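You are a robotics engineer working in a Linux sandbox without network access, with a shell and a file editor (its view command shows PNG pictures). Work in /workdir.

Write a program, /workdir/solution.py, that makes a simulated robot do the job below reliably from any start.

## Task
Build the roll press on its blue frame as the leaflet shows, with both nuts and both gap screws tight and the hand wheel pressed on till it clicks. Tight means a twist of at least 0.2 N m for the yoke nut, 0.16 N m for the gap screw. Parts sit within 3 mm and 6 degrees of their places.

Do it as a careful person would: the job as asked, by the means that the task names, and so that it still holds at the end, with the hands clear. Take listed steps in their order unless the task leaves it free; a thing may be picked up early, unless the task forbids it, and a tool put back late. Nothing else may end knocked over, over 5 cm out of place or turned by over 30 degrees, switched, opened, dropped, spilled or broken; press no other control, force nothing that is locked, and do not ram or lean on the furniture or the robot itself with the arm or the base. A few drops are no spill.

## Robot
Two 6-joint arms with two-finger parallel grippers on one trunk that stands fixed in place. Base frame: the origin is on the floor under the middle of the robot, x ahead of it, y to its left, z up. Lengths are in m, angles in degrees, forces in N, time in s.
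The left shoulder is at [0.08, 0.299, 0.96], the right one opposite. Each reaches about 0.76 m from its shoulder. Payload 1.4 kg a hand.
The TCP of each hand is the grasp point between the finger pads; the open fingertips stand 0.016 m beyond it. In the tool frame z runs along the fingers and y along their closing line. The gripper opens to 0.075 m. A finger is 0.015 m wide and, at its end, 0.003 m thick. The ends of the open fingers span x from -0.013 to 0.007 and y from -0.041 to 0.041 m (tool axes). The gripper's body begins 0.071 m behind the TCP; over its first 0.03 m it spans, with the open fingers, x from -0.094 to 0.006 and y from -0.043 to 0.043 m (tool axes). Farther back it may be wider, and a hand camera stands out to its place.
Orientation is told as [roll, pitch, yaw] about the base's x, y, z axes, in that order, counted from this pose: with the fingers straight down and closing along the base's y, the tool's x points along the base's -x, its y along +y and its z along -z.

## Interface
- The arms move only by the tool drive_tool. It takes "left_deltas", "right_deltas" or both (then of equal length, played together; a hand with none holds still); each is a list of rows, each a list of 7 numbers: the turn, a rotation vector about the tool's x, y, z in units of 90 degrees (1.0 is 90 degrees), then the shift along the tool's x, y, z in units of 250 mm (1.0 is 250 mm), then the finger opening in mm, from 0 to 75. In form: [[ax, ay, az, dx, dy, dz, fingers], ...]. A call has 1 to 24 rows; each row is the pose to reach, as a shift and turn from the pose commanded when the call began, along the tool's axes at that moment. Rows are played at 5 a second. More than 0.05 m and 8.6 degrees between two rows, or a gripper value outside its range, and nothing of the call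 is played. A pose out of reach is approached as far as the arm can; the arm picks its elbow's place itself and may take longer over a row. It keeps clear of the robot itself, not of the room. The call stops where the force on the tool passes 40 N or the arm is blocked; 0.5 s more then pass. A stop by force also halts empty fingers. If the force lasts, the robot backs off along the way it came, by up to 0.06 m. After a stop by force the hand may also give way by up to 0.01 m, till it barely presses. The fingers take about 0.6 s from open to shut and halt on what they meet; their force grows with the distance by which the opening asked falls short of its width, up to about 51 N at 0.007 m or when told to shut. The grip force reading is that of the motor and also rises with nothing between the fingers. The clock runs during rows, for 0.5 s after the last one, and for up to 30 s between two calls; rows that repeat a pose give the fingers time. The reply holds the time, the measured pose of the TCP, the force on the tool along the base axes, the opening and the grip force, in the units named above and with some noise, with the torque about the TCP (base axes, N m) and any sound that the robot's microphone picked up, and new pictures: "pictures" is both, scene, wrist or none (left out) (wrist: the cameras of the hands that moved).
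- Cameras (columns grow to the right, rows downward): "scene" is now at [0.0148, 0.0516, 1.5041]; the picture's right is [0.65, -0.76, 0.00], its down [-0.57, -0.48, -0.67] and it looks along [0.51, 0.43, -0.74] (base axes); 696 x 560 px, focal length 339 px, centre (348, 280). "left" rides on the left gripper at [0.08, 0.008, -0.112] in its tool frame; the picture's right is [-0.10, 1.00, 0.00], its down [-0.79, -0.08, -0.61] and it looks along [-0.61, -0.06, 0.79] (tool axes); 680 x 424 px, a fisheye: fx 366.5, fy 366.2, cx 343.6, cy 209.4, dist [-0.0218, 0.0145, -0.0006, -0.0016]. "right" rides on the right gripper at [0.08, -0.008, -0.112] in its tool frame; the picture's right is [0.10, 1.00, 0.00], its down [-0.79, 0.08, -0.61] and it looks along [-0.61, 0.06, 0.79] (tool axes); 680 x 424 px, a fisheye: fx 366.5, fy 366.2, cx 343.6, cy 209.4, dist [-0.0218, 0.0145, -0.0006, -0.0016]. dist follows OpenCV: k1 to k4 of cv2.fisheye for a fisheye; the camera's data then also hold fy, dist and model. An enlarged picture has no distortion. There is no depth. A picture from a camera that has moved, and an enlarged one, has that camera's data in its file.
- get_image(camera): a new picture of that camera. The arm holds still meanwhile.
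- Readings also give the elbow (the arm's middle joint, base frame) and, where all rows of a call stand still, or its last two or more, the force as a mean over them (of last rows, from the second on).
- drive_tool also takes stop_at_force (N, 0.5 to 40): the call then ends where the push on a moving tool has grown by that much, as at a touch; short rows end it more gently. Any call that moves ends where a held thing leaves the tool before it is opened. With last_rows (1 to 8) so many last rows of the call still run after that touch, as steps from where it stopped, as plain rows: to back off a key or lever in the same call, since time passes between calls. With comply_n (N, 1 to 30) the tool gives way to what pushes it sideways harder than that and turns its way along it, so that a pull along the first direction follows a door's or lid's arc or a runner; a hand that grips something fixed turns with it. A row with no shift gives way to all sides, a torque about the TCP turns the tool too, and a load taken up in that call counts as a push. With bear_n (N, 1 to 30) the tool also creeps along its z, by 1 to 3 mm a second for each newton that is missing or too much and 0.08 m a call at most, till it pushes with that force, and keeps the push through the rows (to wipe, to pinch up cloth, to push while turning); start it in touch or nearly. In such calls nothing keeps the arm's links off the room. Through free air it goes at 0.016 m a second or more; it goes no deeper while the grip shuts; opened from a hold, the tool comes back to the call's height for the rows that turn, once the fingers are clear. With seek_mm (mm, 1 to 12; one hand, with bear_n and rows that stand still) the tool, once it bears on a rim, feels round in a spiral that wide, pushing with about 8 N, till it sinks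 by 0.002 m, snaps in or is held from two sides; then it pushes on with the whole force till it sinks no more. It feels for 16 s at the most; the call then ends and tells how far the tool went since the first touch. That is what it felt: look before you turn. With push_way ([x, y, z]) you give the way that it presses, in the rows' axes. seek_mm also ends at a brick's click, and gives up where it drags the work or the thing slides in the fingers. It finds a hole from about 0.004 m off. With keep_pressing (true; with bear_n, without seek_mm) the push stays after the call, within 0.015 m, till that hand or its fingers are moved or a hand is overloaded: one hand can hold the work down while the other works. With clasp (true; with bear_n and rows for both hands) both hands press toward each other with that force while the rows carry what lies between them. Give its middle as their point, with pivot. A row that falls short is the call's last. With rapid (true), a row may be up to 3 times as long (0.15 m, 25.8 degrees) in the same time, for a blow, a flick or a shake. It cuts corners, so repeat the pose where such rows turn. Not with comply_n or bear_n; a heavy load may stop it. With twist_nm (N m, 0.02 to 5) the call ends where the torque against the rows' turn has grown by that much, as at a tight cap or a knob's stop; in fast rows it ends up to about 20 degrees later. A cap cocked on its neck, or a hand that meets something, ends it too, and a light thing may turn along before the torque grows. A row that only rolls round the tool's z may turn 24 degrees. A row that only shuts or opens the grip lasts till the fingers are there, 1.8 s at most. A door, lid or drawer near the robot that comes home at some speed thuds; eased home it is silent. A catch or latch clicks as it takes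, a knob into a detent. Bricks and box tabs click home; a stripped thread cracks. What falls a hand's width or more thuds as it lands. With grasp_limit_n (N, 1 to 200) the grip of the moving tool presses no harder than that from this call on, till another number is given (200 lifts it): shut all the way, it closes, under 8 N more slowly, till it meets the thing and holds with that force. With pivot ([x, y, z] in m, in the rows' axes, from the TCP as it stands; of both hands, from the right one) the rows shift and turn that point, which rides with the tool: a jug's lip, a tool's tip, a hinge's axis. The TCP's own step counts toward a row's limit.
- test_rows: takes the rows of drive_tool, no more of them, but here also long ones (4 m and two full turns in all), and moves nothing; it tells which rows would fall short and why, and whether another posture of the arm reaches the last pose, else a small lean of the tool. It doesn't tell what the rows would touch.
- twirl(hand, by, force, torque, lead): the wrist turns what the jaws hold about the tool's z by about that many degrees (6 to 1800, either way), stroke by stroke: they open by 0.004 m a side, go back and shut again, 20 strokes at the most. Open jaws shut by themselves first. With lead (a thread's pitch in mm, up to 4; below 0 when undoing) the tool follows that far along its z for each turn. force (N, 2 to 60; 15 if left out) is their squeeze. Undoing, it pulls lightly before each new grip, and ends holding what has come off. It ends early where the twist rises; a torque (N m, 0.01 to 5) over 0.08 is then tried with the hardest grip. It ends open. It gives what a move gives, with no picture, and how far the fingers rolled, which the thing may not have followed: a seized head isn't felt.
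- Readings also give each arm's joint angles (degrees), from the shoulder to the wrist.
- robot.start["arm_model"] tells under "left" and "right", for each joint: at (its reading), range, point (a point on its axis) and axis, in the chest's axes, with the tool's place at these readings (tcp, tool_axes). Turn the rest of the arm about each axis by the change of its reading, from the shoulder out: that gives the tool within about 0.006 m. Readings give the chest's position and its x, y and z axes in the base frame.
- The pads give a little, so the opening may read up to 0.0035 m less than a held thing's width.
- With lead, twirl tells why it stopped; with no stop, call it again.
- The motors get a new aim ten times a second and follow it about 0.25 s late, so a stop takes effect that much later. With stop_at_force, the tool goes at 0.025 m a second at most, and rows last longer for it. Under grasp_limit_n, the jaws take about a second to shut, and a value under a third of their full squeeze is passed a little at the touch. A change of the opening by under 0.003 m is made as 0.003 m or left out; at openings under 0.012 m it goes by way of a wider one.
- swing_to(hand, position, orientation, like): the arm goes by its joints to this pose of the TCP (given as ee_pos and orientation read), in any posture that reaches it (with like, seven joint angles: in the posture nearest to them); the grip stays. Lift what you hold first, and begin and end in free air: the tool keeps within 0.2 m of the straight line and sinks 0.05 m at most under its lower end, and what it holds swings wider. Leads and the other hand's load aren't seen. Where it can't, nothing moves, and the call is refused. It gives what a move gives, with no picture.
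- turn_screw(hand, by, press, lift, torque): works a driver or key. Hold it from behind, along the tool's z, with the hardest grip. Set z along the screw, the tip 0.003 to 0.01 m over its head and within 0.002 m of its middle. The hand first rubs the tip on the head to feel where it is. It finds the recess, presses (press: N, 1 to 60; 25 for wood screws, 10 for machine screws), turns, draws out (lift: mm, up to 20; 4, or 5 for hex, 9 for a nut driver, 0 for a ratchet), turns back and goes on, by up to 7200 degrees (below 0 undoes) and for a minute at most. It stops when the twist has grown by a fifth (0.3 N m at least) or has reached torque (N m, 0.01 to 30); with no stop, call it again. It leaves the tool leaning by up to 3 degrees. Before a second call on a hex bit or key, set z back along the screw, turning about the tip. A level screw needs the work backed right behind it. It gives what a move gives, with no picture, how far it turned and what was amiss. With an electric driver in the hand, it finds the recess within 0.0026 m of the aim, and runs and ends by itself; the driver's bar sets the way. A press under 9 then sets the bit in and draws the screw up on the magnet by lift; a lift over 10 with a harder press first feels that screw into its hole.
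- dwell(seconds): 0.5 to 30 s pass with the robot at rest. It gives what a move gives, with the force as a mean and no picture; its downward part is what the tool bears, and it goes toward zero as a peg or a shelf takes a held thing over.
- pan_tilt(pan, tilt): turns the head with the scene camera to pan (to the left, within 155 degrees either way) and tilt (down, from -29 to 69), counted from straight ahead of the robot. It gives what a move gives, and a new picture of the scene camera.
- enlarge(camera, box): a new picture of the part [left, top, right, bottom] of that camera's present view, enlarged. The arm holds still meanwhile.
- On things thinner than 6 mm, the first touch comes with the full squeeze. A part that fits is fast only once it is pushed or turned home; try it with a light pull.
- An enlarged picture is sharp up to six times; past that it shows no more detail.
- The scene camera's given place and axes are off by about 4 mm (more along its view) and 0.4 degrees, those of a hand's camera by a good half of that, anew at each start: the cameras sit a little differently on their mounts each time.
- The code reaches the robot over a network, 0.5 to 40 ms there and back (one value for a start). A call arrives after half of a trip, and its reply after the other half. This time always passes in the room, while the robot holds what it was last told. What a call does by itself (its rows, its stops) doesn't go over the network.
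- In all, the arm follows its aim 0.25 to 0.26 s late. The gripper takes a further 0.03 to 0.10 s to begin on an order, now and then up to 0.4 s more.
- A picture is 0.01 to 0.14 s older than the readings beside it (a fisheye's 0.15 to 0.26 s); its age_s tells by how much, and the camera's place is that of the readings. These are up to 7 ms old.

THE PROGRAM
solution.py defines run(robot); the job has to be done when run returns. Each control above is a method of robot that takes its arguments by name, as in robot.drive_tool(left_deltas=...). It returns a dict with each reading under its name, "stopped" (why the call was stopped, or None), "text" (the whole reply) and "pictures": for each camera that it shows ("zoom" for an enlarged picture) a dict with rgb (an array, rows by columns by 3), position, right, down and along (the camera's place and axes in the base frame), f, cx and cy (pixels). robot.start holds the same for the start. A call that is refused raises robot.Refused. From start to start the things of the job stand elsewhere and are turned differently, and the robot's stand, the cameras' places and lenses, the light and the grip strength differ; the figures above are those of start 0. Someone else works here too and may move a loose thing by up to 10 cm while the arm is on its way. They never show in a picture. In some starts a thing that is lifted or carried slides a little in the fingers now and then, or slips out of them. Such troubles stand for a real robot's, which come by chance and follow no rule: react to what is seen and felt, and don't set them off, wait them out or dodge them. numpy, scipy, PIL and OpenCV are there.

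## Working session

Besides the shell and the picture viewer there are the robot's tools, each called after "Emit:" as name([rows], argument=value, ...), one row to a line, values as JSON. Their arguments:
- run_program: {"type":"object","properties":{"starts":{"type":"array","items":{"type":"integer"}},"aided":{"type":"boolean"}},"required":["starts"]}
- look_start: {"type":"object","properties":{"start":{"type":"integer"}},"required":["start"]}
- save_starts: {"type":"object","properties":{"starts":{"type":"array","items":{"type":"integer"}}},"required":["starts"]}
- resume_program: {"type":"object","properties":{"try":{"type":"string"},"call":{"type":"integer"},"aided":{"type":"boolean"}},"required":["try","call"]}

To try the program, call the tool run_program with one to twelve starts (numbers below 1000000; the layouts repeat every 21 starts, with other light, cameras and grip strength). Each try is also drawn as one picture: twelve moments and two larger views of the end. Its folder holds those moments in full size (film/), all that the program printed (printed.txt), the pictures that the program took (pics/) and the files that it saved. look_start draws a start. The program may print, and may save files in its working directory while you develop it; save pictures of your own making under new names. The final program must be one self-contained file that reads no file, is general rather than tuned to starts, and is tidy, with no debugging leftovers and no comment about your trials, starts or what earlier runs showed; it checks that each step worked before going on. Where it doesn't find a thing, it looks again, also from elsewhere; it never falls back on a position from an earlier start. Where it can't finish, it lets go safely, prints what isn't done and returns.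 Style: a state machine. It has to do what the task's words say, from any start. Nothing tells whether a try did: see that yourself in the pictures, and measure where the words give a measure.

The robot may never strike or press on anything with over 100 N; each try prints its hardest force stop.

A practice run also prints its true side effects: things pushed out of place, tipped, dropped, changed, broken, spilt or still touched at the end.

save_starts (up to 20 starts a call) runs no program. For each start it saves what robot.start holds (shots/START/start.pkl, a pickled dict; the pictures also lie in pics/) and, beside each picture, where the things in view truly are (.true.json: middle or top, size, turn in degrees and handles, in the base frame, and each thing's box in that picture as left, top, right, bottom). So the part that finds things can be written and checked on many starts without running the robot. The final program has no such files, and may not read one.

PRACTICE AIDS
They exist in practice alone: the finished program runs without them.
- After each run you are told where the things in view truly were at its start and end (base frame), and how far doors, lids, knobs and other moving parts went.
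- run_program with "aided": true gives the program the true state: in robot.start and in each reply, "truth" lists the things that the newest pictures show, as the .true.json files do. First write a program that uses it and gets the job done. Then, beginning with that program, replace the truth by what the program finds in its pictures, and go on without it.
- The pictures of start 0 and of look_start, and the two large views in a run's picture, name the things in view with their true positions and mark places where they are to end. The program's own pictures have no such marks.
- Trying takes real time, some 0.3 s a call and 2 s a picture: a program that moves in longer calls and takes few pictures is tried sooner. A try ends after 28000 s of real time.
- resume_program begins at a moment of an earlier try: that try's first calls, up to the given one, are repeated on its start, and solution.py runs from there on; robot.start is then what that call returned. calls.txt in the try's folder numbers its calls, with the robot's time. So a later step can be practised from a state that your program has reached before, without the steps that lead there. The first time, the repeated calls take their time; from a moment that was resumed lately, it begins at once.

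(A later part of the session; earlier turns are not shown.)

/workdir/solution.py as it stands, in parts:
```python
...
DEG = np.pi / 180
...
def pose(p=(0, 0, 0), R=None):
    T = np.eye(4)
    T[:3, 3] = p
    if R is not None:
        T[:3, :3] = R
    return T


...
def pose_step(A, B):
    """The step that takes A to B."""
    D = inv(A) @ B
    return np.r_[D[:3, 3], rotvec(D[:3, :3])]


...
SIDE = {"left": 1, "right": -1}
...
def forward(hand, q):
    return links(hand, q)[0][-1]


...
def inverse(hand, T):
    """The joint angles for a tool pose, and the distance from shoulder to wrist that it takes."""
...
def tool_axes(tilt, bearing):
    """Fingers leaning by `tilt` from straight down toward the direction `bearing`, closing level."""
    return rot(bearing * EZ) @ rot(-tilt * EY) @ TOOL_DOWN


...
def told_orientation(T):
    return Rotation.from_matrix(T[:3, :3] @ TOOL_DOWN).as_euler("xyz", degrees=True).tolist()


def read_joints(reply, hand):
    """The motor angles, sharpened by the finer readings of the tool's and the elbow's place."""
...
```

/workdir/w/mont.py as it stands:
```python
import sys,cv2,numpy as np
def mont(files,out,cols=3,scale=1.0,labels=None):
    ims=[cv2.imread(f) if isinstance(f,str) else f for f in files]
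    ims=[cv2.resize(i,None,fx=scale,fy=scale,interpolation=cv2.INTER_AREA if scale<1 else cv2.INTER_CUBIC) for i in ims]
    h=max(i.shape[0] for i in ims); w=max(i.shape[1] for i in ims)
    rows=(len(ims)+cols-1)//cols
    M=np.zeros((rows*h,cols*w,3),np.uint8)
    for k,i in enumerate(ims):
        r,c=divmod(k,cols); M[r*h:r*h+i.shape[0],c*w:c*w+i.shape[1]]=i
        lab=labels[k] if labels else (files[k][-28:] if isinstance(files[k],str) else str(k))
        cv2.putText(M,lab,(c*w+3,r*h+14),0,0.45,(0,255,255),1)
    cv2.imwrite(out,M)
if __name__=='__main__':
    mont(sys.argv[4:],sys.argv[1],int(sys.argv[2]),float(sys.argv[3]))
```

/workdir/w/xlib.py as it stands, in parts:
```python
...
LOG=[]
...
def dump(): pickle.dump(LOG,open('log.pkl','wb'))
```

```bash
cd /workdir && cat src/d_vision.py src/e_arm.py w/xlib.py w/dev.py; echo ------; tail -n 80 solution.py
```

```text
# ---------------------------------------------------------------- pictures

class View:
    """A picture with its camera; `T` is the camera's pose in whatever frame the caller works in."""

    def __init__(self, picture, T=None):
        self.rgb = np.ascontiguousarray(picture["rgb"])
        axes = np.array([picture[k] for k in ("right", "down", "along")], float).T
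        self.told = pose(picture["position"], Rotation.from_matrix(axes).as_matrix())
        self.T = self.told if T is None else T
        self.f = np.array([picture["f"], picture.get("fy", picture["f"])], float)
        self.centre = np.array([picture["cx"], picture["cy"]], float) - 0.5
        self.dist = picture.get("dist")
        self.extent = np.array(self.rgb.shape[1::-1])
        self.cache = {}

    def at(self, T):
        other = View.__new__(View)
        other.__dict__.update(self.__dict__, T=T)
        return other

    def project(self, P):
        C = apply(inv(self.T), P)
        if self.dist is None:
            return C[..., :2] / np.maximum(C[..., 2:], 1e-3) * self.f + self.centre
        r = np.maximum(np.linalg.norm(C[..., :2], axis=-1, keepdims=True), 1e-9)
        a = np.arctan2(r, C[..., 2:])
        bent = a * np.polyval(np.r_[np.asarray(self.dist)[::-1], 1], np.minimum(a, 1.4) ** 2)
        return C[..., :2] / r * bent * self.f + self.centre

    def rays(self, uv):
        xy = (np.asarray(uv, float) - self.centre) / self.f
        if self.dist is None:
            return unit(np.concatenate([xy, np.ones_like(xy[..., :1])], -1)) @ self.T[:3, :3].T
        bent = np.maximum(np.linalg.norm(xy, axis=-1, keepdims=True), 1e-9)
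        a = bent
        for _ in range(5):
            a = bent / np.polyval(np.r_[np.asarray(self.dist)[::-1], 1], a ** 2)
        return np.concatenate([xy / bent * np.sin(a), np.cos(a)], -1) @ self.T[:3, :3].T

    def on_level(self, uv, z):
        d = self.rays(uv)
        return self.T[:3, 3] + d * (z - self.T[2, 3]) / np.minimum(d[..., 2:], -1e-3)

    def inside(self, uv, margin=0):
        return ((uv >= margin) & (uv <= self.extent - 1 - margin)).all(-1)

    def smooth(self, blur):
        if blur not in self.cache:
            self.cache[blur] = cv2.GaussianBlur(self.rgb.astype(np.float32), (0, 0), blur)
        return self.cache[blur]


def sample(image, uv):
    flat = uv.reshape(len(uv), -1, 2).astype(np.float32)
    values = cv2.remap(image, flat, None, cv2.INTER_LINEAR, borderMode=cv2.BORDER_REPLICATE)
    return values.reshape(uv.shape[:-1] + image.shape[2:])


def ramp(x, low, high):
    return np.clip((x - low) / (high - low), 0, 1)


def likeness(rgb, colour):
    """How much each pixel looks like the named material, from 0 to 1."""
    r, g, b = np.moveaxis(rgb, -1, 0)
    total = r + g + b + 20
    if colour == "blue":
        return ramp((b - 0.65 * r - 0.35 * g) / total, 0.09, 0.17)
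    if colour == "bronze":
        return ramp((r - b) / total, 0.09, 0.17) * ramp(g / (r + 5), 0.33, 0.43)
    if colour == "yellow":
        return ramp((g - b) / total, 0.13, 0.23) * ramp((r - g) / total, -0.04, 0.0)
    if colour == "red":
        return ramp((r - 1.7 * g) / total, 0.03, 0.13) * ramp((g - b) / total, 0.14, 0.09)
    if colour == "green":
        return ramp((g - 0.75 * r - 0.25 * b) / total, 0.05, 0.1) * ramp((g - b) / total, -0.01, 0.02)
    grey = ramp((rgb.max(-1) - rgb.min(-1)) / total, 0.16, 0.1)
    if colour == "white":
        return grey * ramp(total, 200, 300)
    if colour == "black":
        return grey * ramp(total, 300, 200)
    return np.ones_like(total)


class Fit:
    """A fitted pose with its information matrix and the share of the outline that the pictures confirm."""

    def __init__(self, T, info, share, count):
        self.T, self.info, self.share, self.count = T, info, share, count


def seen_edges(shape, T, view, blockers):
    """The shape's outline in a picture: points, pixels, outward normals, colours, contour flags."""
    eye = view.T[:3, 3]
    P, along, side, colour, contour, index = shape.outline(apply(inv(T), eye))
    world = apply(T, P)
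    uv = view.project(world)
    tangent = view.project(apply(T, P + 1e-4 * along)) - uv
    across = view.project(apply(T, P + 1e-4 * side)) - uv
    keep = view.inside(uv, 4) & (np.linalg.norm(tangent, axis=1) > 0.25 * np.linalg.norm(across, axis=1))
    for other, place, grow in blockers:
        if keep.any():
            back = inv(place)
            keep[keep] = ~other.hides(apply(back, eye), apply(back, world[keep]), grow)
    normal = unit(tangent[:, ::-1] * [1, -1])
    normal *= np.sign((normal * across).sum(1))[:, None]
    return P[keep], uv[keep], normal[keep], colour[keep], contour[keep], index[keep]


def edge_strength(view, uv, normal, colour, contour, reach):
    """The strength of a fitting edge at steps along each normal, and those steps in pixels."""
    pitch = max(0.5, reach / 12)
    steps = np.arange(-np.ceil(reach / pitch) - 4, np.ceil(reach / pitch) + 5) * pitch
    lanes = np.array([-1.5, 0, 1.5])[:, None, None] * max(1, pitch) * (normal[:, ::-1] * [1, -1])[:, None, None, :]
    where = uv[:, None, None, :] + lanes + steps[:, None] * normal[:, None, None, :]
    profile = sample(view.smooth(0.7 if pitch < 1 else 1.5), where).mean(1)
    change = profile[:, 2:] - profile[:, :-2]
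    grey = change.mean(-1, keepdims=True)
    level = profile[:, 1:-1].mean(-1) + 40
    strength = np.sqrt(3 * grey[..., 0] ** 2 + 4 * ((change - grey) ** 2).sum(-1)) / level / min(2 * pitch, 2.0)
    for c in np.unique(colour):
        rows = colour == c
        like = likeness(profile[rows], COLOURS[c])
        strength[rows, 3:-3] *= 0.1 + 0.9 * cv2.blur(like, (3, 1))[:, :-8]
    return strength[:, 3:-3], steps[4:-4]


def nearest_edges(view, uv, normal, colour, contour, reach):
    """For each point the offset of the likeliest edge along its normal, and a weight for it."""
    strength, steps = edge_strength(view, uv, normal, colour, contour, reach)
    mid = strength[:, 1:-1]
    peak = (mid >= strength[:, :-2]) & (mid > strength[:, 2:])
    merit = np.sqrt(mid) * peak * np.exp(-0.5 * (steps[1:-1] / (0.6 * reach)) ** 2)
    k = merit.argmax(1)
    rows = np.arange(len(k))
    a, b, c = (strength[rows, k + i] for i in range(3))
    offset = steps[k + 1] + (steps[1] - steps[0]) * np.clip(0.5 * (a - c) / np.minimum(a - 2 * b + c, -1e-9), -0.5, 0.5)
    weight = ramp(b, 0.03, 0.16) * peak[rows, k] * np.where(contour, 1.0, 0.25)
    return offset, weight


def pixel_slopes(view, T, P, normal):
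    """How the points move along their normals with a step of the pose."""
    uv = view.project(apply(T, P))
    J = np.stack([((view.project(apply(T, P + 1e-5 * e)) - uv) * normal).sum(1) * 1e5 for e in np.eye(3)], 1)
    return np.hstack([J, np.cross(P, J)])


def spread(shift_mm, turn_deg):
    """An information matrix from standard deviations."""
    return np.diag(np.r_[np.broadcast_to(shift_mm, 3) * MM, np.broadcast_to(turn_deg, 3) * DEG] ** -2.0)


def fit_pose(shape, T0, info0, views, blockers=(), reach=8.0, start=None):
    """Lay the shape's outline on the edges in the views, with the prior pose T0; reach is in pixels."""
    T = T0 if start is None else start
    reaches = [r for r in (32, 20, 13, 8, 5) if r < 0.8 * reach]
    info, share, count = info0, 0.0, 0
    for r in [reach] + reaches + [3.0, 2.5]:
        found = []
        for view in views:
            P, uv, normal, colour, contour, _ = seen_edges(shape, T, view, blockers)
            if len(P):
                offset, weight = nearest_edges(view, uv, normal, colour, contour, r)
                found.append((pixel_slopes(view, T, P, normal), offset, weight, contour))
        if not found:
            return Fit(T0, info0, 0.0, 0)
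        J, offset, weight, contour = (np.concatenate(x) for x in zip(*found))
        scale = max(0.6, r / 5)
        prior = pose_step(T0, T)
        d = np.zeros(6)
        for k in (2.5, 1.8, 1.3, 1.0, 1.0):
            w = weight / (1 + ((offset - J @ d) / (k * scale)) ** 2) ** 2 / (3 * scale) ** 2
            info = info0 + J.T @ (J * w[:, None])
            d = np.linalg.solve(info, J.T @ (w * offset) - info0 @ prior)
        T = step_pose(T, d)
        good = (np.abs(offset - J @ d) < 1.3) & (weight > 0.3) & contour
        share, count = good.sum() / max(contour.sum(), 1), int(good.sum())
    return Fit(T, info, share, count)


def best_slide(view, things, blockers, reach):
    """The shift of the picture, in pixels, that lays the outlines of (shape, pose) best on its edges."""
    found = [seen_edges(shape, T, view, blockers) for shape, T in things]
    uv, normal, colour, contour = (np.concatenate([f[i] for f in found]) for i in (1, 2, 3, 4))
    if contour.sum() < 8:
        return np.zeros(2), 0.0
    pick = np.flatnonzero(contour)[::max(1, int(contour.sum()) // 400)]
    uv, normal, colour = uv[pick], normal[pick], colour[pick]
    pitch = max(1.0, reach / 30)
    image = view.smooth(round(0.6 * pitch + 0.4, 1))
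    axis = np.arange(-reach, reach + pitch / 2, pitch)
    grid = np.stack(np.meshgrid(axis, axis), -1).reshape(-1, 2)
    inner, outer = (sample(image, (uv + s * (pitch + 1) * normal)[:, None] + grid) for s in (-1, 1))
    merit = np.minimum(np.abs(inner - outer).sum(-1) / (inner.sum(-1) + outer.sum(-1) + 120), 0.12) / 0.12
    for c in np.unique(colour):
        rows = colour == c
        like = likeness(inner[rows], COLOURS[c])
        merit[rows] = like * (0.7 * merit[rows] + 0.3 * (1 - likeness(outer[rows], COLOURS[c])))
    merit = merit.mean(0) * (1 - 0.08 * (grid ** 2).sum(1) / reach ** 2)
    return grid[merit.argmax()], float(merit.max())


def slid(view, T, shift):
    """The pose T swung about the camera so that it appears shifted by so many pixels."""
    at = np.clip(view.project(T[:3, 3]), 0, view.extent)
    return turned(T, view.T[:3, 3], np.cross(view.rays(at), view.rays(at + shift)))
# ---------------------------------------------------------------- arm geometry

SIDE = {"left": 1, "right": -1}
JOINT_RANGE = np.array([[-148, 173], [-88, 118], [2, 175], [-88, 88], [2, 178], [-118, 118]]) * DEG
UPPER_ARM, FOREARM, FOREARM_BEND = 0.264, float(np.hypot(0.245, 0.06)), float(np.arctan2(0.06, 0.245))
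TOOL_LEVEL = np.array([[0, 0, 1.0], [0, 1, 0], [-1, 0, 0]])
TOOL_DOWN = np.diag([-1.0, 1, -1])


def shoulder(hand):
    return np.array([0.06, 0.3 * SIDE[hand], 0.96])


def links(hand, q):
    """The frames of the six joints and of the tool, and the joints' axes."""
    s = SIDE[hand]
    chain = [(shoulder(hand), -s * EZ, q[0]), ((0.02, 0, 0), EY, q[1]), ((0, 0, 0.264), EY, q[2] - np.pi / 2),
             ((0.245, 0, 0.06), EY, q[3]), ((0.074, 0, 0), s * EZ, q[4] - np.pi / 2), ((0, 0, 0), -s * EX, q[5])]
    T, frames, axes = np.eye(4), [], []
    for p, axis, angle in chain:
        T = T @ pose(p, rot(axis * angle))
        frames.append(T)
        axes.append(T[:3, :3] @ axis)
    return frames + [T @ pose((0.1663, 0, -0.044), TOOL_LEVEL)], np.array(axes)


def forward(hand, q):
    return links(hand, q)[0][-1]


def jacobian(hand, q):
    frames, axes = links(hand, q)
    arms = frames[-1][:3, 3] - np.array([f[:3, 3] for f in frames[:-1]])
    return np.hstack([np.cross(axes, arms), axes]).T


def inverse(hand, T):
    """The joint angles for a tool pose, and the distance from shoulder to wrist that it takes."""
    s = SIDE[hand]
    wrist = apply(T, (-0.044, 0, -0.1663)) - shoulder(hand)
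    swing = np.arctan2(wrist[1], wrist[0])
    M = rot(-swing * EZ) @ T[:3, :3] @ TOOL_LEVEL.T
    pitch = np.arctan2(-M[2, 0], M[0, 0])
    u, v = np.hypot(*wrist[:2]) - 0.02 - 0.074 * np.cos(pitch), wrist[2] + 0.074 * np.sin(pitch)
    span = float(np.hypot(u, v))
    inner = np.arccos(np.clip((UPPER_ARM ** 2 + FOREARM ** 2 - span ** 2) / (2 * UPPER_ARM * FOREARM), -1, 1))
    lift = np.arctan2(u, v) - np.arccos(np.clip((UPPER_ARM ** 2 + span ** 2 - FOREARM ** 2) / (2 * UPPER_ARM * span), -1, 1))
    elbow = np.pi - inner + FOREARM_BEND
    q = [-s * swing, lift, elbow, pitch - lift - elbow + np.pi / 2,
         np.pi / 2 + s * np.arcsin(np.clip(M[1, 0], -1, 1)), -s * np.arctan2(-M[1, 2], M[1, 1])]
    return np.array(q), span


def tool_axes(tilt, bearing):
    """Fingers leaning by `tilt` from straight down toward the direction `bearing`, closing level."""
    return rot(bearing * EZ) @ rot(-tilt * EY) @ TOOL_DOWN


def read_pose(reply, hand):
    R = Rotation.from_euler("xyz", reply[hand + "_orientation"], degrees=True).as_matrix()
    return pose(reply[hand + "_ee_pos"], R @ TOOL_DOWN)


def told_orientation(T):
    return Rotation.from_matrix(T[:3, :3] @ TOOL_DOWN).as_euler("xyz", degrees=True).tolist()


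def read_joints(reply, hand):
    """The motor angles, sharpened by the finer readings of the tool's and the elbow's place."""
    told = np.delete(reply[hand + "_joint angles"], 2) * DEG
    T, q = read_pose(reply, hand), told.copy()
    for _ in range(2):
        frames, axes = links(hand, q)
        elbow = np.zeros((3, 6))
        for j in range(2):
            elbow[:, j] = np.cross(axes[j], frames[2][:3, 3] - frames[j][:3, 3])
        J = jacobian(hand, q)
        A = np.vstack([J[:3] / (0.07 * MM), J[3:] / (0.04 * DEG), elbow / (0.4 * MM), np.eye(6) / (0.04 * DEG)])
        b = np.r_[(T[:3, 3] - frames[-1][:3, 3]) / (0.07 * MM), rotvec(T[:3, :3] @ frames[-1][:3, :3].T) / (0.04 * DEG),
                  (reply[hand + "_elbow"] - frames[2][:3, 3]) / (0.4 * MM), (told - q) / (0.04 * DEG)]
        q = q + np.linalg.lstsq(A, b, rcond=None)[0]
    return q
import pickle
LOG=[]
class X:
    def __init__(s,robot,hand): s.robot=robot; s.hand=hand; s.cmd=None; s.g=75
    def note(s,tag,r,**k):
        s.r=r; s.T=read_pose(r,s.hand)
        LOG.append(dict(tag=tag,hand=s.hand,cmd=s.cmd.copy(),T=s.T,r={a:b for a,b in r.items() if a!='pictures'},**k)); return r
    def swing(s,T,tag='swing'):
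        r=s.robot.swing_to(hand=s.hand,position=T[:3,3].tolist(),orientation=told_orientation(T)); s.cmd=T.copy(); return s.note(tag,r)
    def go(s,T,tag='go',g=None,step=.02,hold=0,**k):
        if g is not None: s.g=g
        d=pose_step(s.cmd,T); n=int(max(norm(d[:3])/step,norm(d[3:])/(6*DEG)))+1
        rows=[]
        for i in list(range(1,n+1))+[n]*hold:
            e=d*i/n; rows.append([*(e[3:]/(90*DEG)),*(e[:3]/.25),s.g])
        r=s.robot.drive_tool(**{s.hand+'_deltas':[[float(x) for x in w] for w in rows]},**k); s.cmd=T.copy(); return s.note(tag,r)
    def dwell(s,t,tag='dwell'): return s.note(tag,s.robot.dwell(seconds=t))
    def zoom(s,name,box):
        r=s.robot.enlarge(camera=s.hand,box=[int(b) for b in box]); save(name,r); s.note('pic',r,name=name) if s.hand+'_ee_pos' in r else LOG.append(dict(tag='pic',hand=s.hand,name=name,cmd=s.cmd.copy(),T=s.T,r=LOG[-1]['r']))
    def full(s,name):
        r=s.robot.get_image(camera=s.hand); save(name,r,s.hand); LOG.append(dict(tag='pic',hand=s.hand,name=name,cmd=s.cmd.copy(),T=s.T,r=LOG[-1]['r'])); return r
def save(name,r,cam='zoom'):
    cv2.imwrite(name+'.png',r['pictures'][cam]['rgb'][:,:,::-1])
    p=r['pictures'][cam]; pickle.dump({k:v for k,v in p.items() if k!='rgb'},open(name+'.pkl','wb'))
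def dump(): pickle.dump(LOG,open('log.pkl','wb'))
import glob,os,pickle,json,sys
for _f in sorted(glob.glob('/workdir/src/*.py')): exec(compile(open(_f).read(),_f,'exec'))
np.set_printoptions(precision=3,suppress=True,linewidth=170)
sys.path.insert(0,'/workdir/w')
from mont import mont
def loadpic(f):
    f=f[:-4] if f.endswith('.png') else f
    p=pickle.load(open(f+'.pkl','rb')) if os.path.exists(f+'.pkl') else json.load(open(f+'.json'))
    p['rgb']=cv2.imread(f+'.png')[:,:,::-1].copy(); return p
def draw(view,items,flip=False,scale=1,crop=None,pad=25):
    im=cv2.resize(view.rgb[:,:,::-1],None,fx=scale,fy=scale,interpolation=cv2.INTER_CUBIC).copy(); allu=[]
    for sh,T in items:
        P,_,_,col,cont,_=sh.outline(apply(inv(T),view.T[:3,3]))
        u=(view.project(apply(T,P))+.5)*scale-.5; allu.append(u)
        for q,c in zip(u,cont):
            if np.abs(q).max()<5000: cv2.circle(im,(int(q[0]*16),int(q[1]*16)),10,(0,255,0) if c else (255,0,255),-1,cv2.LINE_AA,4)
    if crop:
        u=allu[0]; a=np.maximum(u.min(0)-pad,0).astype(int); b=(u.max(0)+pad).astype(int); im=im[a[1]:b[1],a[0]:b[0]]
    return im[::-1,::-1].copy() if flip else im
------


def read_pose(reply, hand):
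    R = Rotation.from_euler("xyz", reply[hand + "_orientation"], degrees=True).as_matrix()
    return pose(reply[hand + "_ee_pos"], R @ TOOL_DOWN)


def told_orientation(T):
    return Rotation.from_matrix(T[:3, :3] @ TOOL_DOWN).as_euler("xyz", degrees=True).tolist()


def read_joints(reply, hand):
    """The motor angles, sharpened by the finer readings of the tool's and the elbow's place."""
    told = np.delete(reply[hand + "_joint angles"], 2) * DEG
    T, q = read_pose(reply, hand), told.copy()
    for _ in range(2):
        frames, axes = links(hand, q)
        elbow = np.zeros((3, 6))
        for j in range(2):
            elbow[:, j] = np.cross(axes[j], frames[2][:3, 3] - frames[j][:3, 3])
        J = jacobian(hand, q)
        A = np.vstack([J[:3] / (0.07 * MM), J[3:] / (0.04 * DEG), elbow / (0.4 * MM), np.eye(6) / (0.04 * DEG)])
        b = np.r_[(T[:3, 3] - frames[-1][:3, 3]) / (0.07 * MM), rotvec(T[:3, :3] @ frames[-1][:3, :3].T) / (0.04 * DEG),
                  (reply[hand + "_elbow"] - frames[2][:3, 3]) / (0.4 * MM), (told - q) / (0.04 * DEG)]
        q = q + np.linalg.lstsq(A, b, rcond=None)[0]
    return q
import pickle
LOG=[]
class X:
    def __init__(s,robot,hand): s.robot=robot; s.hand=hand; s.cmd=None; s.g=75
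    def note(s,tag,r,**k):
        s.r=r; s.T=read_pose(r,s.hand)
        LOG.append(dict(tag=tag,hand=s.hand,cmd=s.cmd.copy(),T=s.T,r={a:b for a,b in r.items() if a!='pictures'},**k)); return r
    def swing(s,T,tag='swing'):
        r=s.robot.swing_to(hand=s.hand,position=T[:3,3].tolist(),orientation=told_orientation(T)); s.cmd=T.copy(); return s.note(tag,r)
    def go(s,T,tag='go',g=None,step=.02,hold=0,**k):
        if g is not None: s.g=g
        d=pose_step(s.cmd,T); n=int(max(norm(d[:3])/step,norm(d[3:])/(6*DEG)))+1
        rows=[]
        for i in list(range(1,n+1))+[n]*hold:
            e=d*i/n; rows.append([*(e[3:]/(90*DEG)),*(e[:3]/.25),s.g])
        r=s.robot.drive_tool(**{s.hand+'_deltas':[[float(x) for x in w] for w in rows]},**k); s.cmd=T.copy(); return s.note(tag,r)
    def dwell(s,t,tag='dwell'): return s.note(tag,s.robot.dwell(seconds=t))
    def zoom(s,name,box):
        r=s.robot.enlarge(camera=s.hand,box=[int(b) for b in box]); save(name,r); s.note('pic',r,name=name) if s.hand+'_ee_pos' in r else LOG.append(dict(tag='pic',hand=s.hand,name=name,cmd=s.cmd.copy(),T=s.T,r=LOG[-1]['r']))
    def full(s,name):
        r=s.robot.get_image(camera=s.hand); save(name,r,s.hand); LOG.append(dict(tag='pic',hand=s.hand,name=name,cmd=s.cmd.copy(),T=s.T,r=LOG[-1]['r'])); return r
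def save(name,r,cam='zoom'):
    cv2.imwrite(name+'.png',r['pictures'][cam]['rgb'][:,:,::-1])
    p=r['pictures'][cam]; pickle.dump({k:v for k,v in p.items() if k!='rgb'},open(name+'.pkl','wb'))
def dump(): pickle.dump(LOG,open('log.pkl','wb'))
def run(robot):
    try: main(robot)
    finally: dump()
def main(robot):
    H=['left','right']; cmd={}; q0={}
    for h in H:
        T=pose([.60,.17*SIDE[h],.93],tool_axes(38*DEG,.2*SIDE[h])); robot.swing_to(hand=h,position=T[:3,3].tolist(),orientation=told_orientation(T)); cmd[h]=T; q0[h]=inverse(h,T)[0]
    Q={}
    def play(tag,f):
        a={}; qs={}
        for h in H:
            qs[h]=f(h); rows=[]
            for q in qs[h]:
                e=pose_step(cmd[h],forward(h,q)); rows.append([*map(float,e[3:]/(90*DEG)),*map(float,e[:3]/.25),40])
            a[h+'_deltas']=rows; cmd[h]=forward(h,qs[h][-1])
        r=robot.drive_tool(**a)
        for h in H:
            Q[h]=read_joints(r,h); LOG.append(dict(tag=tag,hand=h,qs=np.array(qs[h]),q=Q[h],t=r['t'],F=r[h+'_ft_force'],M=r[h+'_ft_torque']))
    B=np.array([.5,2.,1.4,1.6,.9,.8])*DEG
    play('init',lambda h:[q0[h]-B*k for k in (.7,1.4,2,1,0,0,0)])
    for k in range(1,15): play('stair',lambda h:[q0[h]+B*k*.08])
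    for k in [0,.1,.2,.3,0,.1]:
        play('ramp',lambda h:[q0[h]+B*(k+s) for s in (-1,-2,-3,-3,-2,-1,0,0,0)])
    for k in [0,.1,.2,.3]:
        play('rampn',lambda h:[q0[h]+B*(k-s) for s in (-1,-2,-3,-3,-2,-1,0,0,0)])
    for A in [.9,1.0,1.1,1.2,1.3,1.4,1.5,1.7,-.9,-1,-1.1,-1.2,-1.3,-1.4,-1.5,-1.7]:
        play('pulse',lambda h:[Q[h],Q[h]+A*B,Q[h]]) 
    for k in [0,.2,.4,0]:
        play('dither',lambda h:[q0[h]+B*k]+[q0[h]+B*(k+s*(-1)**(i//2)) for i,s in enumerate(np.linspace(2.2,.6,16))]+[q0[h]+B*k])
```

View /workdir/w/leaf.png

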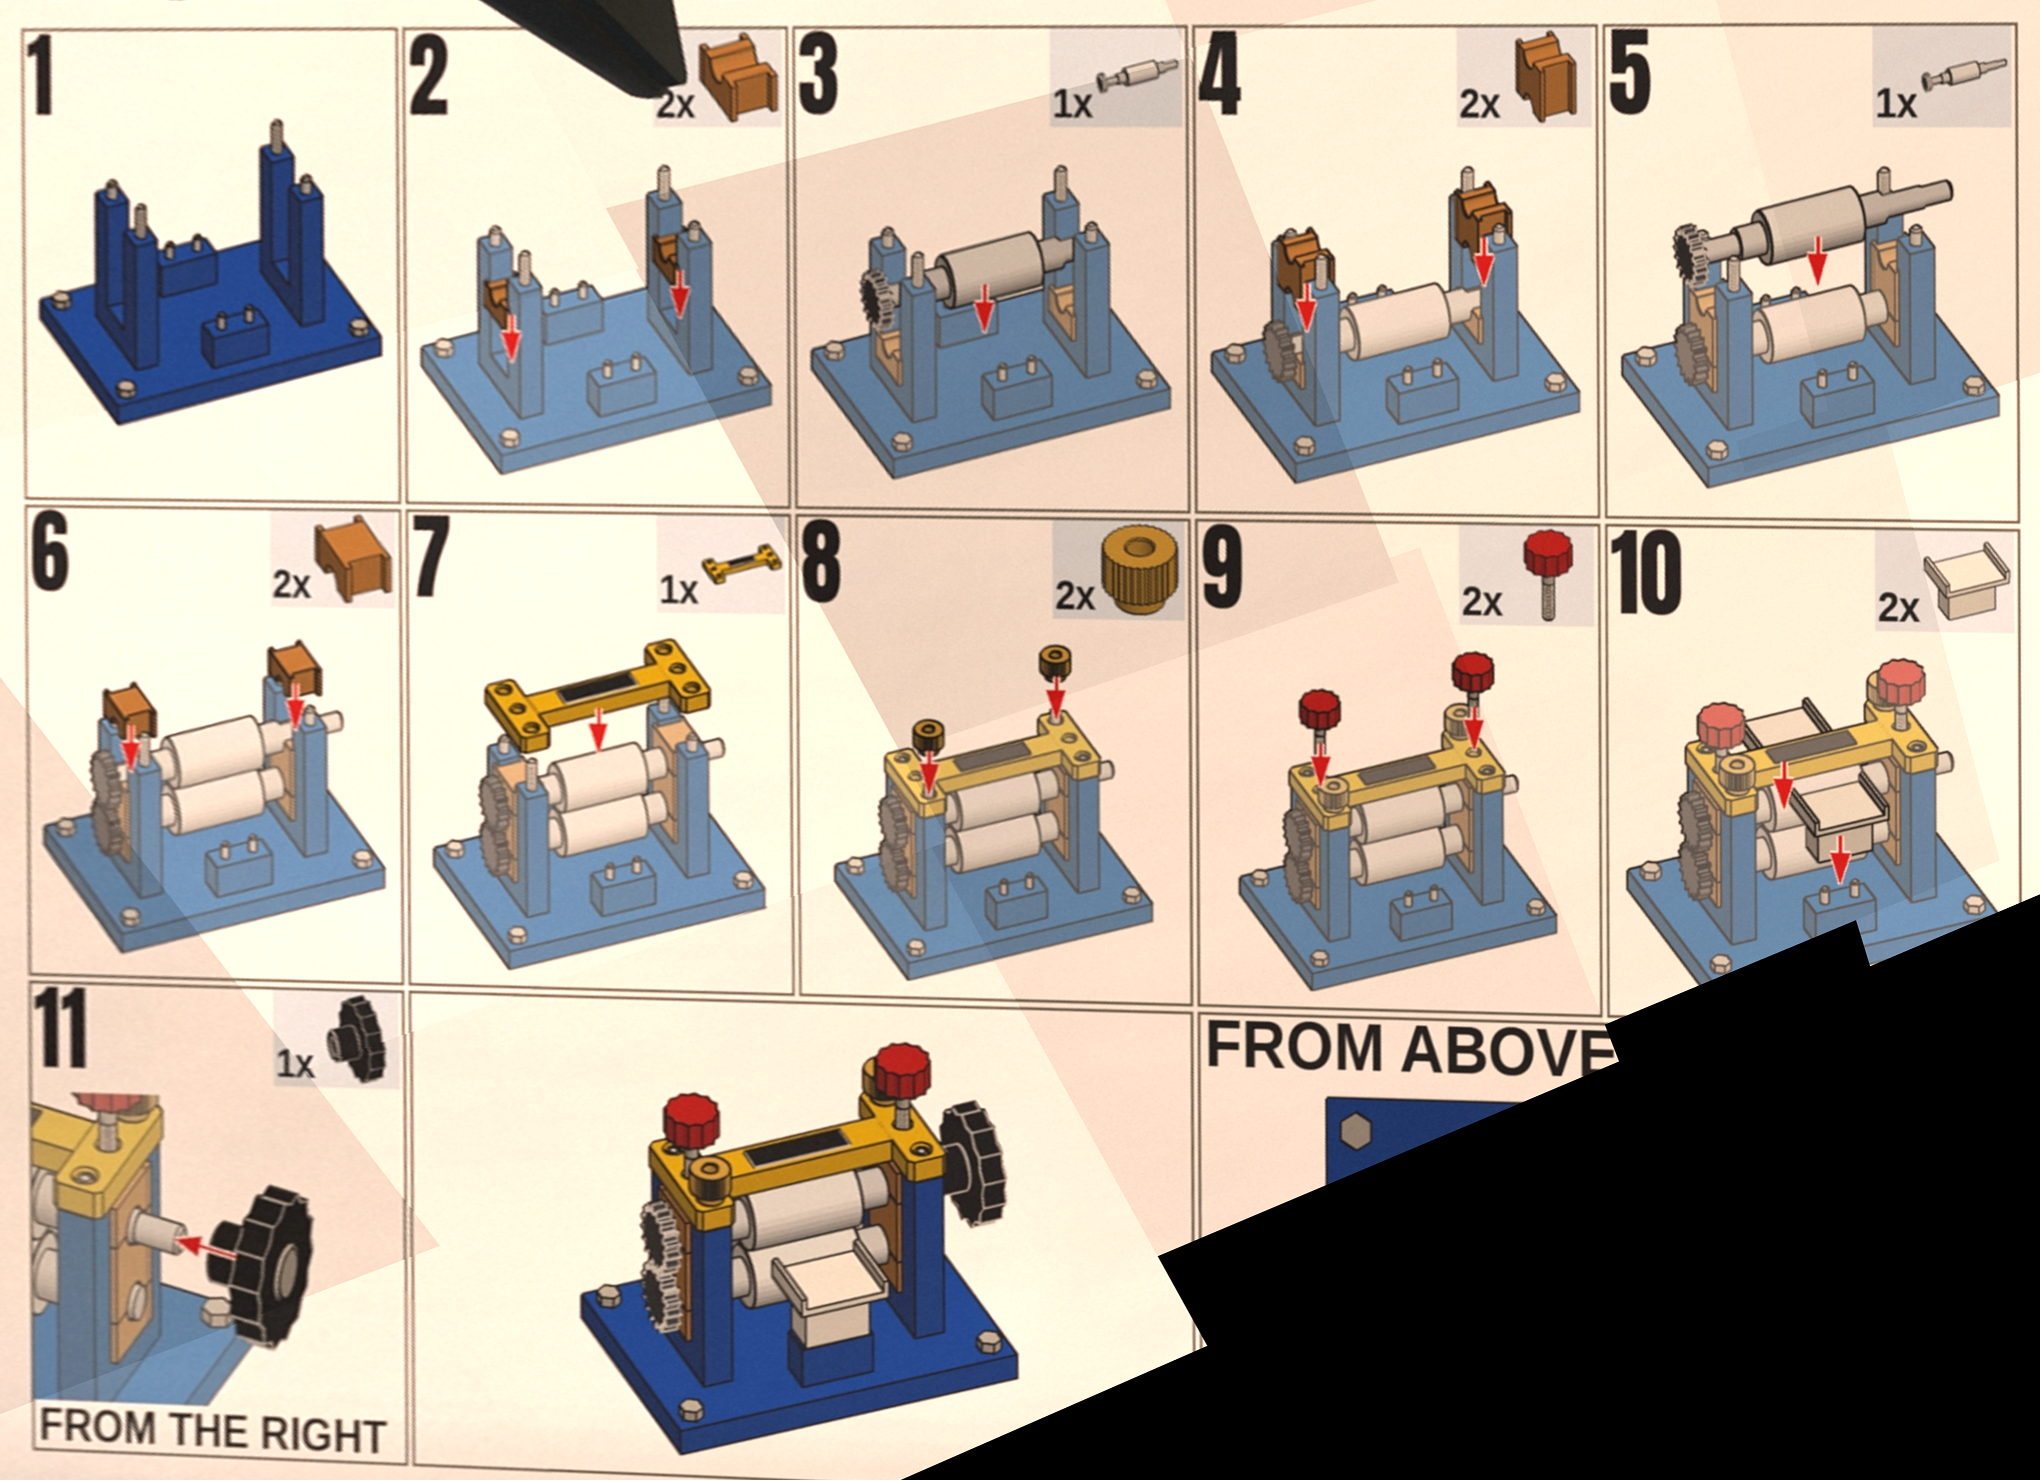

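```bash
cd /workdir && python3 - <<'E'
import pickle,numpy as np
np.set_printoptions(precision=2,suppress=True,linewidth=170)
for s in (1,2):
  L=pickle.load(open(f'runs/011_start{s}/log.pkl','rb'))
  for h in ('left',):
    l=[e for e in L if e['hand']==h]; q0=l[0]['qs'][-1]
    for e in l: print(e['tag'],np.degrees(e['qs'][-1]-q0),np.degrees(e['q']-q0),np.degrees(e['q']-e['qs'][-1]),e['F'])
E
ls shots/1 shots/1/pics; cat shots/1/pics/*scene.true.json | head -c 2500
```

```text
init [0. 0. 0. 0. 0. 0.] [-0.21 -1.15 -1.67 -0.56 -0.86 -0.51] [-0.21 -1.15 -1.67 -0.56 -0.86 -0.51] [0.1, 0.8, 0.3]
stair [0.04 0.16 0.11 0.13 0.07 0.06] [-0.18 -0.89 -1.48 -0.21 -0.86 -0.32] [-0.22 -1.05 -1.59 -0.34 -0.94 -0.38] [-1.7, 0.6, 1.0]
stair [0.08 0.32 0.22 0.26 0.14 0.13] [-0.15 -0.83 -1.14 -0.07 -0.77 -0.3 ] [-0.23 -1.15 -1.37 -0.32 -0.91 -0.43] [-0.5, -0.2, 0.7]
stair [0.12 0.48 0.34 0.38 0.22 0.19] [-0.15 -0.55 -1.14 -0.04 -0.71 -0.29] [-0.27 -1.03 -1.47 -0.42 -0.93 -0.48] [-0.6, 0.0, 0.4]
stair [0.16 0.64 0.45 0.51 0.29 0.26] [-0.17 -0.55 -0.45 -0.08 -0.68 -0.28] [-0.33 -1.19 -0.89 -0.59 -0.97 -0.53] [0.8, 0.1, 0.5]
stair [0.2  0.8  0.56 0.64 0.36 0.32] [-0.14 -0.58  0.05 -0.1  -0.68 -0.28] [-0.34 -1.38 -0.51 -0.74 -1.04 -0.6 ] [0.0, 0.7, 0.4]
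stair [0.24 0.96 0.67 0.77 0.43 0.38] [-0.13 -0.54  0.04 -0.08 -0.7  -0.27] [-0.37 -1.5  -0.63 -0.84 -1.13 -0.65] [-0.4, 1.0, 0.9]
stair [0.28 1.12 0.78 0.9  0.5  0.45] [-0.02 -0.06  0.02  0.31 -0.37 -0.08] [-0.3  -1.18 -0.76 -0.59 -0.87 -0.53] [-0.3, 0.9, -0.1]
stair [0.32 1.28 0.9  1.02 0.58 0.51] [-0.02 -0.07  0.09  0.27 -0.37 -0.08] [-0.34 -1.35 -0.81 -0.75 -0.95 -0.59] [0.5, -1.0, 1.6]
stair [0.36 1.44 1.01 1.15 0.65 0.58] [-0.05 -0.01  0.37  0.23 -0.39 -0.12] [-0.41 -1.45 -0.64 -0.93 -1.04 -0.7 ] [-0.7, 0.3, -0.3]
stair [0.4  1.6  1.12 1.28 0.72 0.64] [ 0.04  0.09  0.78  0.24 -0.27 -0.1 ] [-0.36 -1.51 -0.34 -1.04 -0.99 -0.74] [-0.6, 0.9, 0.5]
stair [0.44 1.76 1.23 1.41 0.79 0.7 ] [ 0.07  0.31  0.89  0.32 -0.23  0.02] [-0.37 -1.45 -0.34 -1.09 -1.03 -0.68] [-0.7, 0.4, -0.7]
stair [0.48 1.92 1.34 1.54 0.86 0.77] [ 0.07  0.61  0.96  0.51 -0.11  0.25] [-0.41 -1.31 -0.38 -1.02 -0.97 -0.52] [-0.7, -0.2, 0.3]
stair [0.52 2.08 1.46 1.66 0.94 0.83] [ 0.11  0.62  0.99  0.52 -0.07  0.27] [-0.41 -1.46 -0.47 -1.14 -1.   -0.56] [0.3, -0.6, 1.4]
stair [0.56 2.24 1.57 1.79 1.01 0.9 ] [0.11 0.61 1.3  0.52 0.01 0.22] [-0.45 -1.63 -0.26 -1.28 -1.   -0.67] [0.4, 0.4, 1.5]
init [0. 0. 0. 0. 0. 0.] [-0.28 -1.34 -0.34 -0.67 -0.66 -0.41] [-0.28 -1.34 -0.34 -0.67 -0.66 -0.41] [-0.9, 0.1, 0.0]
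stair [0.04 0.16 0.11 0.13 0.07 0.06] [-0.23 -1.08 -0.33 -0.48 -0.66 -0.39] [-0.27 -1.24 -0.44 -0.6  -0.73 -0.46] [-1.6, 0.6, 0.0]
stair [0.08 0.32 0.22 0.26 0.14 0.13] [-0.26 -1.02  0.15 -0.47 -0.68 -0.4 ] [-0.34 -1.34 -0.07 -0.73 -0.82 -0.53] [-2.4, 0.0, -0.2]
stair [0.12 0.48 0.34 0.38 0.22 0.19] [-0.23 -0.99  0.09 -0.46 -0.69 -0.43] [-0.35 -1.47 -0.25 -0.84 -0.91 -0.62] [0.2, 0.6, 0.9]
stair [0.16 0.64 0.45 0.51 0.29 0.26] [-0.22 -0.93  0.15 -0.26 -0.69 -0.42] [-0.38 -1.57 -0.3  -0.77 -0.97 -0.67] [-1.1, 1.2, -0.2]
stair [0.2  0.8  0.56 0.64 0.36 0.32] [-0.22 -0.88  0.17 -0.28 -0.69 -0.41] [-0.42 -1.68 -0.39 -0.92 -1.05 -0.73] [0.0, 0.9, -0.3]
stair [0.24 0.96 0.67 0.77 0.43 0.38] [-0.2  -0.31  0.21  0.17 -0.6  -0.32] [-0.44 -1.27 -0.46 -0.6  -1.03 -0.71] [-1.9, 0.8, -0.2]
stair [0.28 1.12 0.78 0.9  0.5  0.45] [-0.18 -0.22  0.19  0.28 -0.6  -0.29] [-0.46 -1.34 -0.59 -0.62 -1.1  -0.74] [-1.0, 0.6, 1.2]
stair [0.32 1.28 0.9  1.02 0.58 0.51] [-0.16 -0.2   0.21  0.28 -0.56 -0.27] [-0.48 -1.48 -0.69 -0.74 -1.13 -0.78] [0.9, 0.6, 0.1]
stair [0.36 1.44 1.01 1.15 0.65 0.58] [-0.15  0.34  0.5   0.73 -0.13 -0.2 ] [-0.51 -1.1  -0.51 -0.43 -0.78 -0.77] [-1.7, 1.1, 0.6]
stair [0.4  1.6  1.12 1.28 0.72 0.64] [-0.16  0.36  0.95  0.74 -0.14 -0.26] [-0.56 -1.24 -0.17 -0.54 -0.86 -0.9 ] [0.7, -0.3, 0.7]
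stair [0.44 1.76 1.23 1.41 0.79 0.7 ] [-0.12  0.4   1.06  0.71 -0.13 -0.27] [-0.56 -1.36 -0.17 -0.7  -0.92 -0.98] [-1.8, 0.0, -0.3]
stair [0.48 1.92 1.34 1.54 0.86 0.77] [-0.1   0.41  1.06  0.71 -0.08 -0.21] [-0.58 -1.51 -0.29 -0.82 -0.95 -0.98] [-1.1, 1.3, 0.3]
stair [0.52 2.08 1.46 1.66 0.94 0.83] [-0.11  0.61  1.09  0.76  0.02  0.  ] [-0.63 -1.47 -0.36 -0.9  -0.91 -0.83] [-1.4, 0.9, 0.3]
stair [0.56 2.24 1.57 1.79 1.01 0.9 ] [-0.1   0.66  1.09  0.77  0.03  0.01] [-0.66 -1.58 -0.47 -1.02 -0.98 -0.89] [0.2, 0.3, 1.4]
shots/1:
pics
start.pkl

shots/1/pics:
000_left.json
000_left.png
000_left.true.json
000_right.json
000_right.png
000_right.true.json
000_scene.json
000_scene.png
000_scene.true.json
{"time_s": 0.0, "things": [{"name": "lower roll", "centre": [0.434, 0.224, 0.771], "size": [0.037, 0.037, 0.171], "yaw": 15.0, "tilt": 90, "foot_top_z": [0.752, 0.79], "box": [218, 322, 246, 342]}, {"name": "long-ended upper roll", "centre": [0.506, 0.233, 0.771], "size": [0.037, 0.037, 0.192], "yaw": 15.0, "tilt": 90, "foot_top_z": [0.752, 0.79], "box": [216, 298, 251, 319]}, {"name": "press yoke", "centre": [0.638, 0.264, 0.746], "size": [0.156, 0.072, 0.012], "yaw": -101.0, "tilt": 0, "foot_top_z": [0.74, 0.752]}, {"name": "half bearing", "centre": [0.472, 0.091, 0.749], "size": [0.025, 0.039, 0.018], "yaw": -104.0, "tilt": 0, "foot_top_z": [0.74, 0.758]}, {"name": "double bearing", "centre": [0.465, -0.071, 0.757], "size": [0.025, 0.039, 0.034], "yaw": -78.0, "tilt": 0, "foot_top_z": [0.74, 0.774], "box": [354, 303, 367, 322]}, {"name": "half bearing", "centre": [0.394, -0.081, 0.749], "size": [0.025, 0.039, 0.018], "yaw": -93.0, "tilt": 180, "foot_top_z": [0.74, 0.758], "box": [361, 328, 372, 344]}, {"name": "feed table", "centre": [0.732, -0.252, 0.758], "size": [0.054, 0.042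, 0.037], "yaw": -81.0, "tilt": 0, "foot_top_z": [0.74, 0.777], "box": [398, 233, 417, 248]}, {"name": "half bearing", "centre": [0.475, 0.01, 0.749], "size": [0.025, 0.039, 0.018], "yaw": -109.0, "tilt": 0, "foot_top_z": [0.74, 0.758], "box": [326, 305, 338, 321]}, {"name": "double bearing", "centre": [0.397, -0.028, 0.757], "size": [0.025, 0.039, 0.034], "yaw": -98.0, "tilt": 0, "foot_top_z": [0.74, 0.774], "box": [342, 326, 352, 345]}, {"name": "half bearing", "centre": [0.456, -0.202, 0.749], "size": [0.025, 0.039, 0.018], "yaw": -96.0, "tilt": 180, "foot_top_z": [0.74, 0.758], "box": [401, 307, 412, 322]}, {"name": "feed table", "centre": [0.663, -0.248, 0.758], "size": [0.054, 0.042, 0.037], "yaw": -111.0, "tilt": 0, "foot_top_z": [0.74, 0.777], "box": [400, 247, 420, 264]}, {"name": "yoke nut", "centre": [0.391, -0.188, 0.749], "size": [0.023, 0.023, 0.018], "yaw": -104.0, "tilt": 0, "foot_top_z": [0.74, 0.758], "box": [401, 330, 411, 340]}, {"name": "gap screw", "centre": [0.565, -0.272, 0.77], "size": [0.031, 0.031, 0.053], "yaw": -87.0, "tilt": 0, "foot_top_z": [0.744, 0.797], "box": [420, 269, 431, 282]}, {"name": "yoke nut", "centre": [0.427, -0.329, 0.749], "size": [0.023, 0.023, 0.018], "yaw": -60.0, "tilt": 0, "foot_top_z": [0.74, 0.758], "box": [448, 316, 458, 325]}, {"name": "gap screw", "centre": [0.568, -0.332, 0.77], "size": [0.031, 0.031, 0.053], "yaw": -87.0
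```

```bash
cd /workdir && cat > w/x12.py <<'E'
def run(robot):
    try: main(robot)
    finally: dump()
def main(robot):
    H=['left','right']; cmd={}; q0={}; qc={}
    for h in H:
        T=pose([.60,.17*SIDE[h],.93],tool_axes(38*DEG,.2*SIDE[h])); robot.swing_to(hand=h,position=T[:3,3].tolist(),orientation=told_orientation(T)); cmd[h]=T; q0[h]=inverse(h,T)[0]; qc[h]=q0[h]
    Q={}
    def play(tag,f):
        a={}; qs={}
        for h in H:
            qs[h]=f(h); rows=[]
            for q in qs[h]:
                e=pose_step(cmd[h],forward(h,q)); rows.append([*map(float,e[3:]/(90*DEG)),*map(float,e[:3]/.25),40])
            a[h+'_deltas']=rows
        try: r=robot.drive_tool(**a)
        except robot.Refused as e:
            print(tag,'refused'); return
        for h in H:
            cmd[h]=forward(h,qs[h][-1]); qc[h]=qs[h][-1]
            Q[h]=read_joints(r,h); LOG.append(dict(tag=tag,hand=h,qs=np.array(qs[h]),q=Q[h],t=r['t'],F=r[h+'_ft_force'],M=r[h+'_ft_torque']))
    B=np.array([.5,1.8,1.3,1.3,.9,.8])*DEG
    play('init',lambda h:[q0[h]-B*k for k in (.7,1.4,2,1,0,0,0)])
    for k in [0,.1,.2,.3,0,.1]:
        play('ramp',lambda h:[q0[h]+B*(k+s) for s in (-1,-2,-3,-3,-2,-1,0,0,0)])
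    for k in [0,.1,.2,.3]:
        play('slow',lambda h:[q0[h]+B*(k+s) for s in (-1,-2,-3,-3,-2,-1.5,-1,-.8,-.6,-.45,-.3,-.2,-.1,-.05,0,0,0)])
    for k in [0,.1,.2,.3]:
        play('rampn',lambda h:[q0[h]+B*(k-s) for s in (-1,-2,-3,-3,-2,-1,0,0,0)])
    for A in [.9,1.0,1.1,1.2,1.3,1.4,1.5,1.7,-.9,-1,-1.1,-1.2,-1.3,-1.4,-1.5,-1.7]:
        play('pulse',lambda h:[Q[h],Q[h]+A*B,Q[h]]) 
    S=np.array([1,1,-1,1,1,1])
    for k in [0,.2,.4,0,-.2]:
        play('dither',lambda h:[q0[h]+B*k]+[q0[h]+B*(k+S*s*(-1)**(i//2)) for i,s in enumerate(np.linspace(1.8,.6,16))]+[q0[h]+B*k])
    for k in [0,.2,.4,0,-.2]:
        play('dither1',lambda h:[q0[h]+B*k]+[q0[h]+B*(k+S*s*(-1)**(i)) for i,s in enumerate(np.linspace(2,.8,12))]+[q0[h]+B*k])
    for k in [0,.2,.4,0,-.2]:
        play('dither2',lambda h:[q0[h]+B*k]+[q0[h]+B*(k+S*s*(-1)**(i)) for i,s in enumerate(np.linspace(1.6,1.6,6))]+[q0[h]+B*k])
    for k in range(4): play('hold',lambda h:[qc[h]]*3)
E
cat src/*.py w/xlib.py w/x12.py > solution.py
```

```text
(no output)
```

Emit:
run_program(starts=[1,2], aided=true)

```text
start 1: the program ran to its end; ended at 67 s after 52 calls; force stops 0; side effects: none; picture: runs/012_start1/film.png
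truly, at the start (base frame, m): lower roll middle [0.434, 0.224, 0.771], turned 15.0 degrees; long-ended upper roll middle [0.506, 0.233, 0.771], turned 15.0 degrees; press yoke middle [0.638, 0.264, 0.746], turned -101.0 degrees; half bearing middle [0.472, 0.091, 0.749], turned -104.0 degrees; double bearing middle [0.465, -0.071, 0.757], turned -78.0 degrees; half bearing middle [0.394, -0.081, 0.749], turned -93.0 degrees; feed table middle [0.732, -0.252, 0.758], turned -81.0 degrees; half bearing middle [0.475, 0.01, 0.749], turned -109.0 degrees; double bearing middle [0.397, -0.028, 0.757], turned -98.0 degrees; half bearing middle [0.456, -0.202, 0.749], turned -96.0 degrees; feed table middle [0.663, -0.248, 0.758], turned -111.0 degrees; yoke nut middle [0.391, -0.188, 0.749], turned -104.0 degrees; gap screw middle [0.565, -0.272, 0.77], turned -87.0 degrees; yoke nut middle [0.427, -0.329, 0.749], turned -60.0 degrees; gap screw middle [0.568, -0.332, 0.77], turned -87.0 degrees; hand wheel middle [0.54, -0.173, 0.776], turned -1.0 degrees
truly, at the end (base frame, m): lower roll middle [0.434, 0.224, 0.771], turned 15.0 degrees; long-ended upper roll middle [0.506, 0.233, 0.771], turned 15.0 degrees; press yoke middle [0.638, 0.264, 0.746], turned -101.0 degrees; half bearing middle [0.472, 0.091, 0.749], turned -104.0 degrees; double bearing middle [0.465, -0.071, 0.757], turned -78.0 degrees; half bearing middle [0.394, -0.081, 0.749], turned -93.0 degrees; feed table middle [0.732, -0.252, 0.758], turned -81.0 degrees; half bearing middle [0.475, 0.01, 0.749], turned -109.0 degrees; double bearing middle [0.397, -0.028, 0.757], turned -98.0 degrees; half bearing middle [0.456, -0.202, 0.749], turned -96.0 degrees; feed table middle [0.663, -0.248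, 0.758], turned -111.0 degrees; yoke nut middle [0.391, -0.188, 0.749], turned -104.0 degrees; gap screw middle [0.565, -0.272, 0.77], turned -87.0 degrees; yoke nut middle [0.427, -0.329, 0.749], turned -60.0 degrees; gap screw middle [0.568, -0.332, 0.77], turned -87.0 degrees; hand wheel middle [0.54, -0.173, 0.776], turned -1.0 degrees
dither refused
dither refused
dither refused
dither refused
dither refused
dither1 refused
dither1 refused
dither1 refused
dither1 refused
dither1 refused
dither2 refused
dither2 refused
dither2 refused
dither2 refused
dither2 refused

start 2: the program ran to its end; ended at 66 s after 52 calls; force stops 0; side effects: none; picture: runs/012_start2/film.png
truly, at the start (base frame, m): lower roll middle [0.416, 0.215, 0.771], turned 2.0 degrees; long-ended upper roll middle [0.488, 0.207, 0.771], turned 2.0 degrees; press yoke middle [0.597, 0.312, 0.746], turned -104.0 degrees; half bearing middle [0.447, 0.066, 0.749], turned -87.0 degrees; double bearing middle [0.404, -0.062, 0.757], turned -100.0 degrees; half bearing middle [0.412, -0.224, 0.749], turned -107.0 degrees; feed table middle [0.669, -0.172, 0.758], turned -92.0 degrees; half bearing middle [0.417, 0.0, 0.749], turned -82.0 degrees; double bearing middle [0.404, -0.149, 0.757], turned -76.0 degrees; half bearing middle [0.461, -0.328, 0.749], turned -84.0 degrees; feed table middle [0.684, -0.325, 0.758], turned -118.0 degrees; yoke nut middle [0.605, -0.152, 0.749], turned -124.0 degrees; gap screw middle [0.569, -0.326, 0.77], turned -93.0 degrees; yoke nut middle [0.395, -0.34, 0.749], turned -102.0 degrees; gap screw middle [0.567, -0.386, 0.77], turned -93.0 degrees; hand wheel middle [0.521, -0.205, 0.776], turned 25.0 degrees
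truly, at the end (base frame, m): lower roll middle [0.416, 0.215, 0.771], turned 2.0 degrees; long-ended upper roll middle [0.488, 0.207, 0.771], turned 2.0 degrees; press yoke middle [0.597, 0.312, 0.746], turned -104.0 degrees; half bearing middle [0.447, 0.066, 0.749], turned -87.0 degrees; double bearing middle [0.404, -0.062, 0.757], turned -100.0 degrees; half bearing middle [0.412, -0.224, 0.749], turned -107.0 degrees; feed table middle [0.669, -0.172, 0.758], turned -92.0 degrees; half bearing middle [0.417, 0.0, 0.749], turned -82.0 degrees; double bearing middle [0.404, -0.149, 0.757], turned -76.0 degrees; half bearing middle [0.461, -0.328, 0.749], turned -84.0 degrees; feed table middle [0.684, -0.325, 0.758], turned -118.0 degrees; yoke nut middle [0.605, -0.152, 0.749], turned -124.0 degrees; gap screw middle [0.569, -0.326, 0.77], turned -93.0 degrees; yoke nut middle [0.395, -0.34, 0.749], turned -102.0 degrees; gap screw middle [0.567, -0.386, 0.77], turned -93.0 degrees; hand wheel middle [0.521, -0.205, 0.776], turned 25.0 degrees
dither refused
dither refused
dither refused
dither refused
dither refused
dither1 refused
dither1 refused
dither1 refused
dither1 refused
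dither1 refused
dither2 refused
dither2 refused
dither2 refused
dither2 refused
dither2 refused
```

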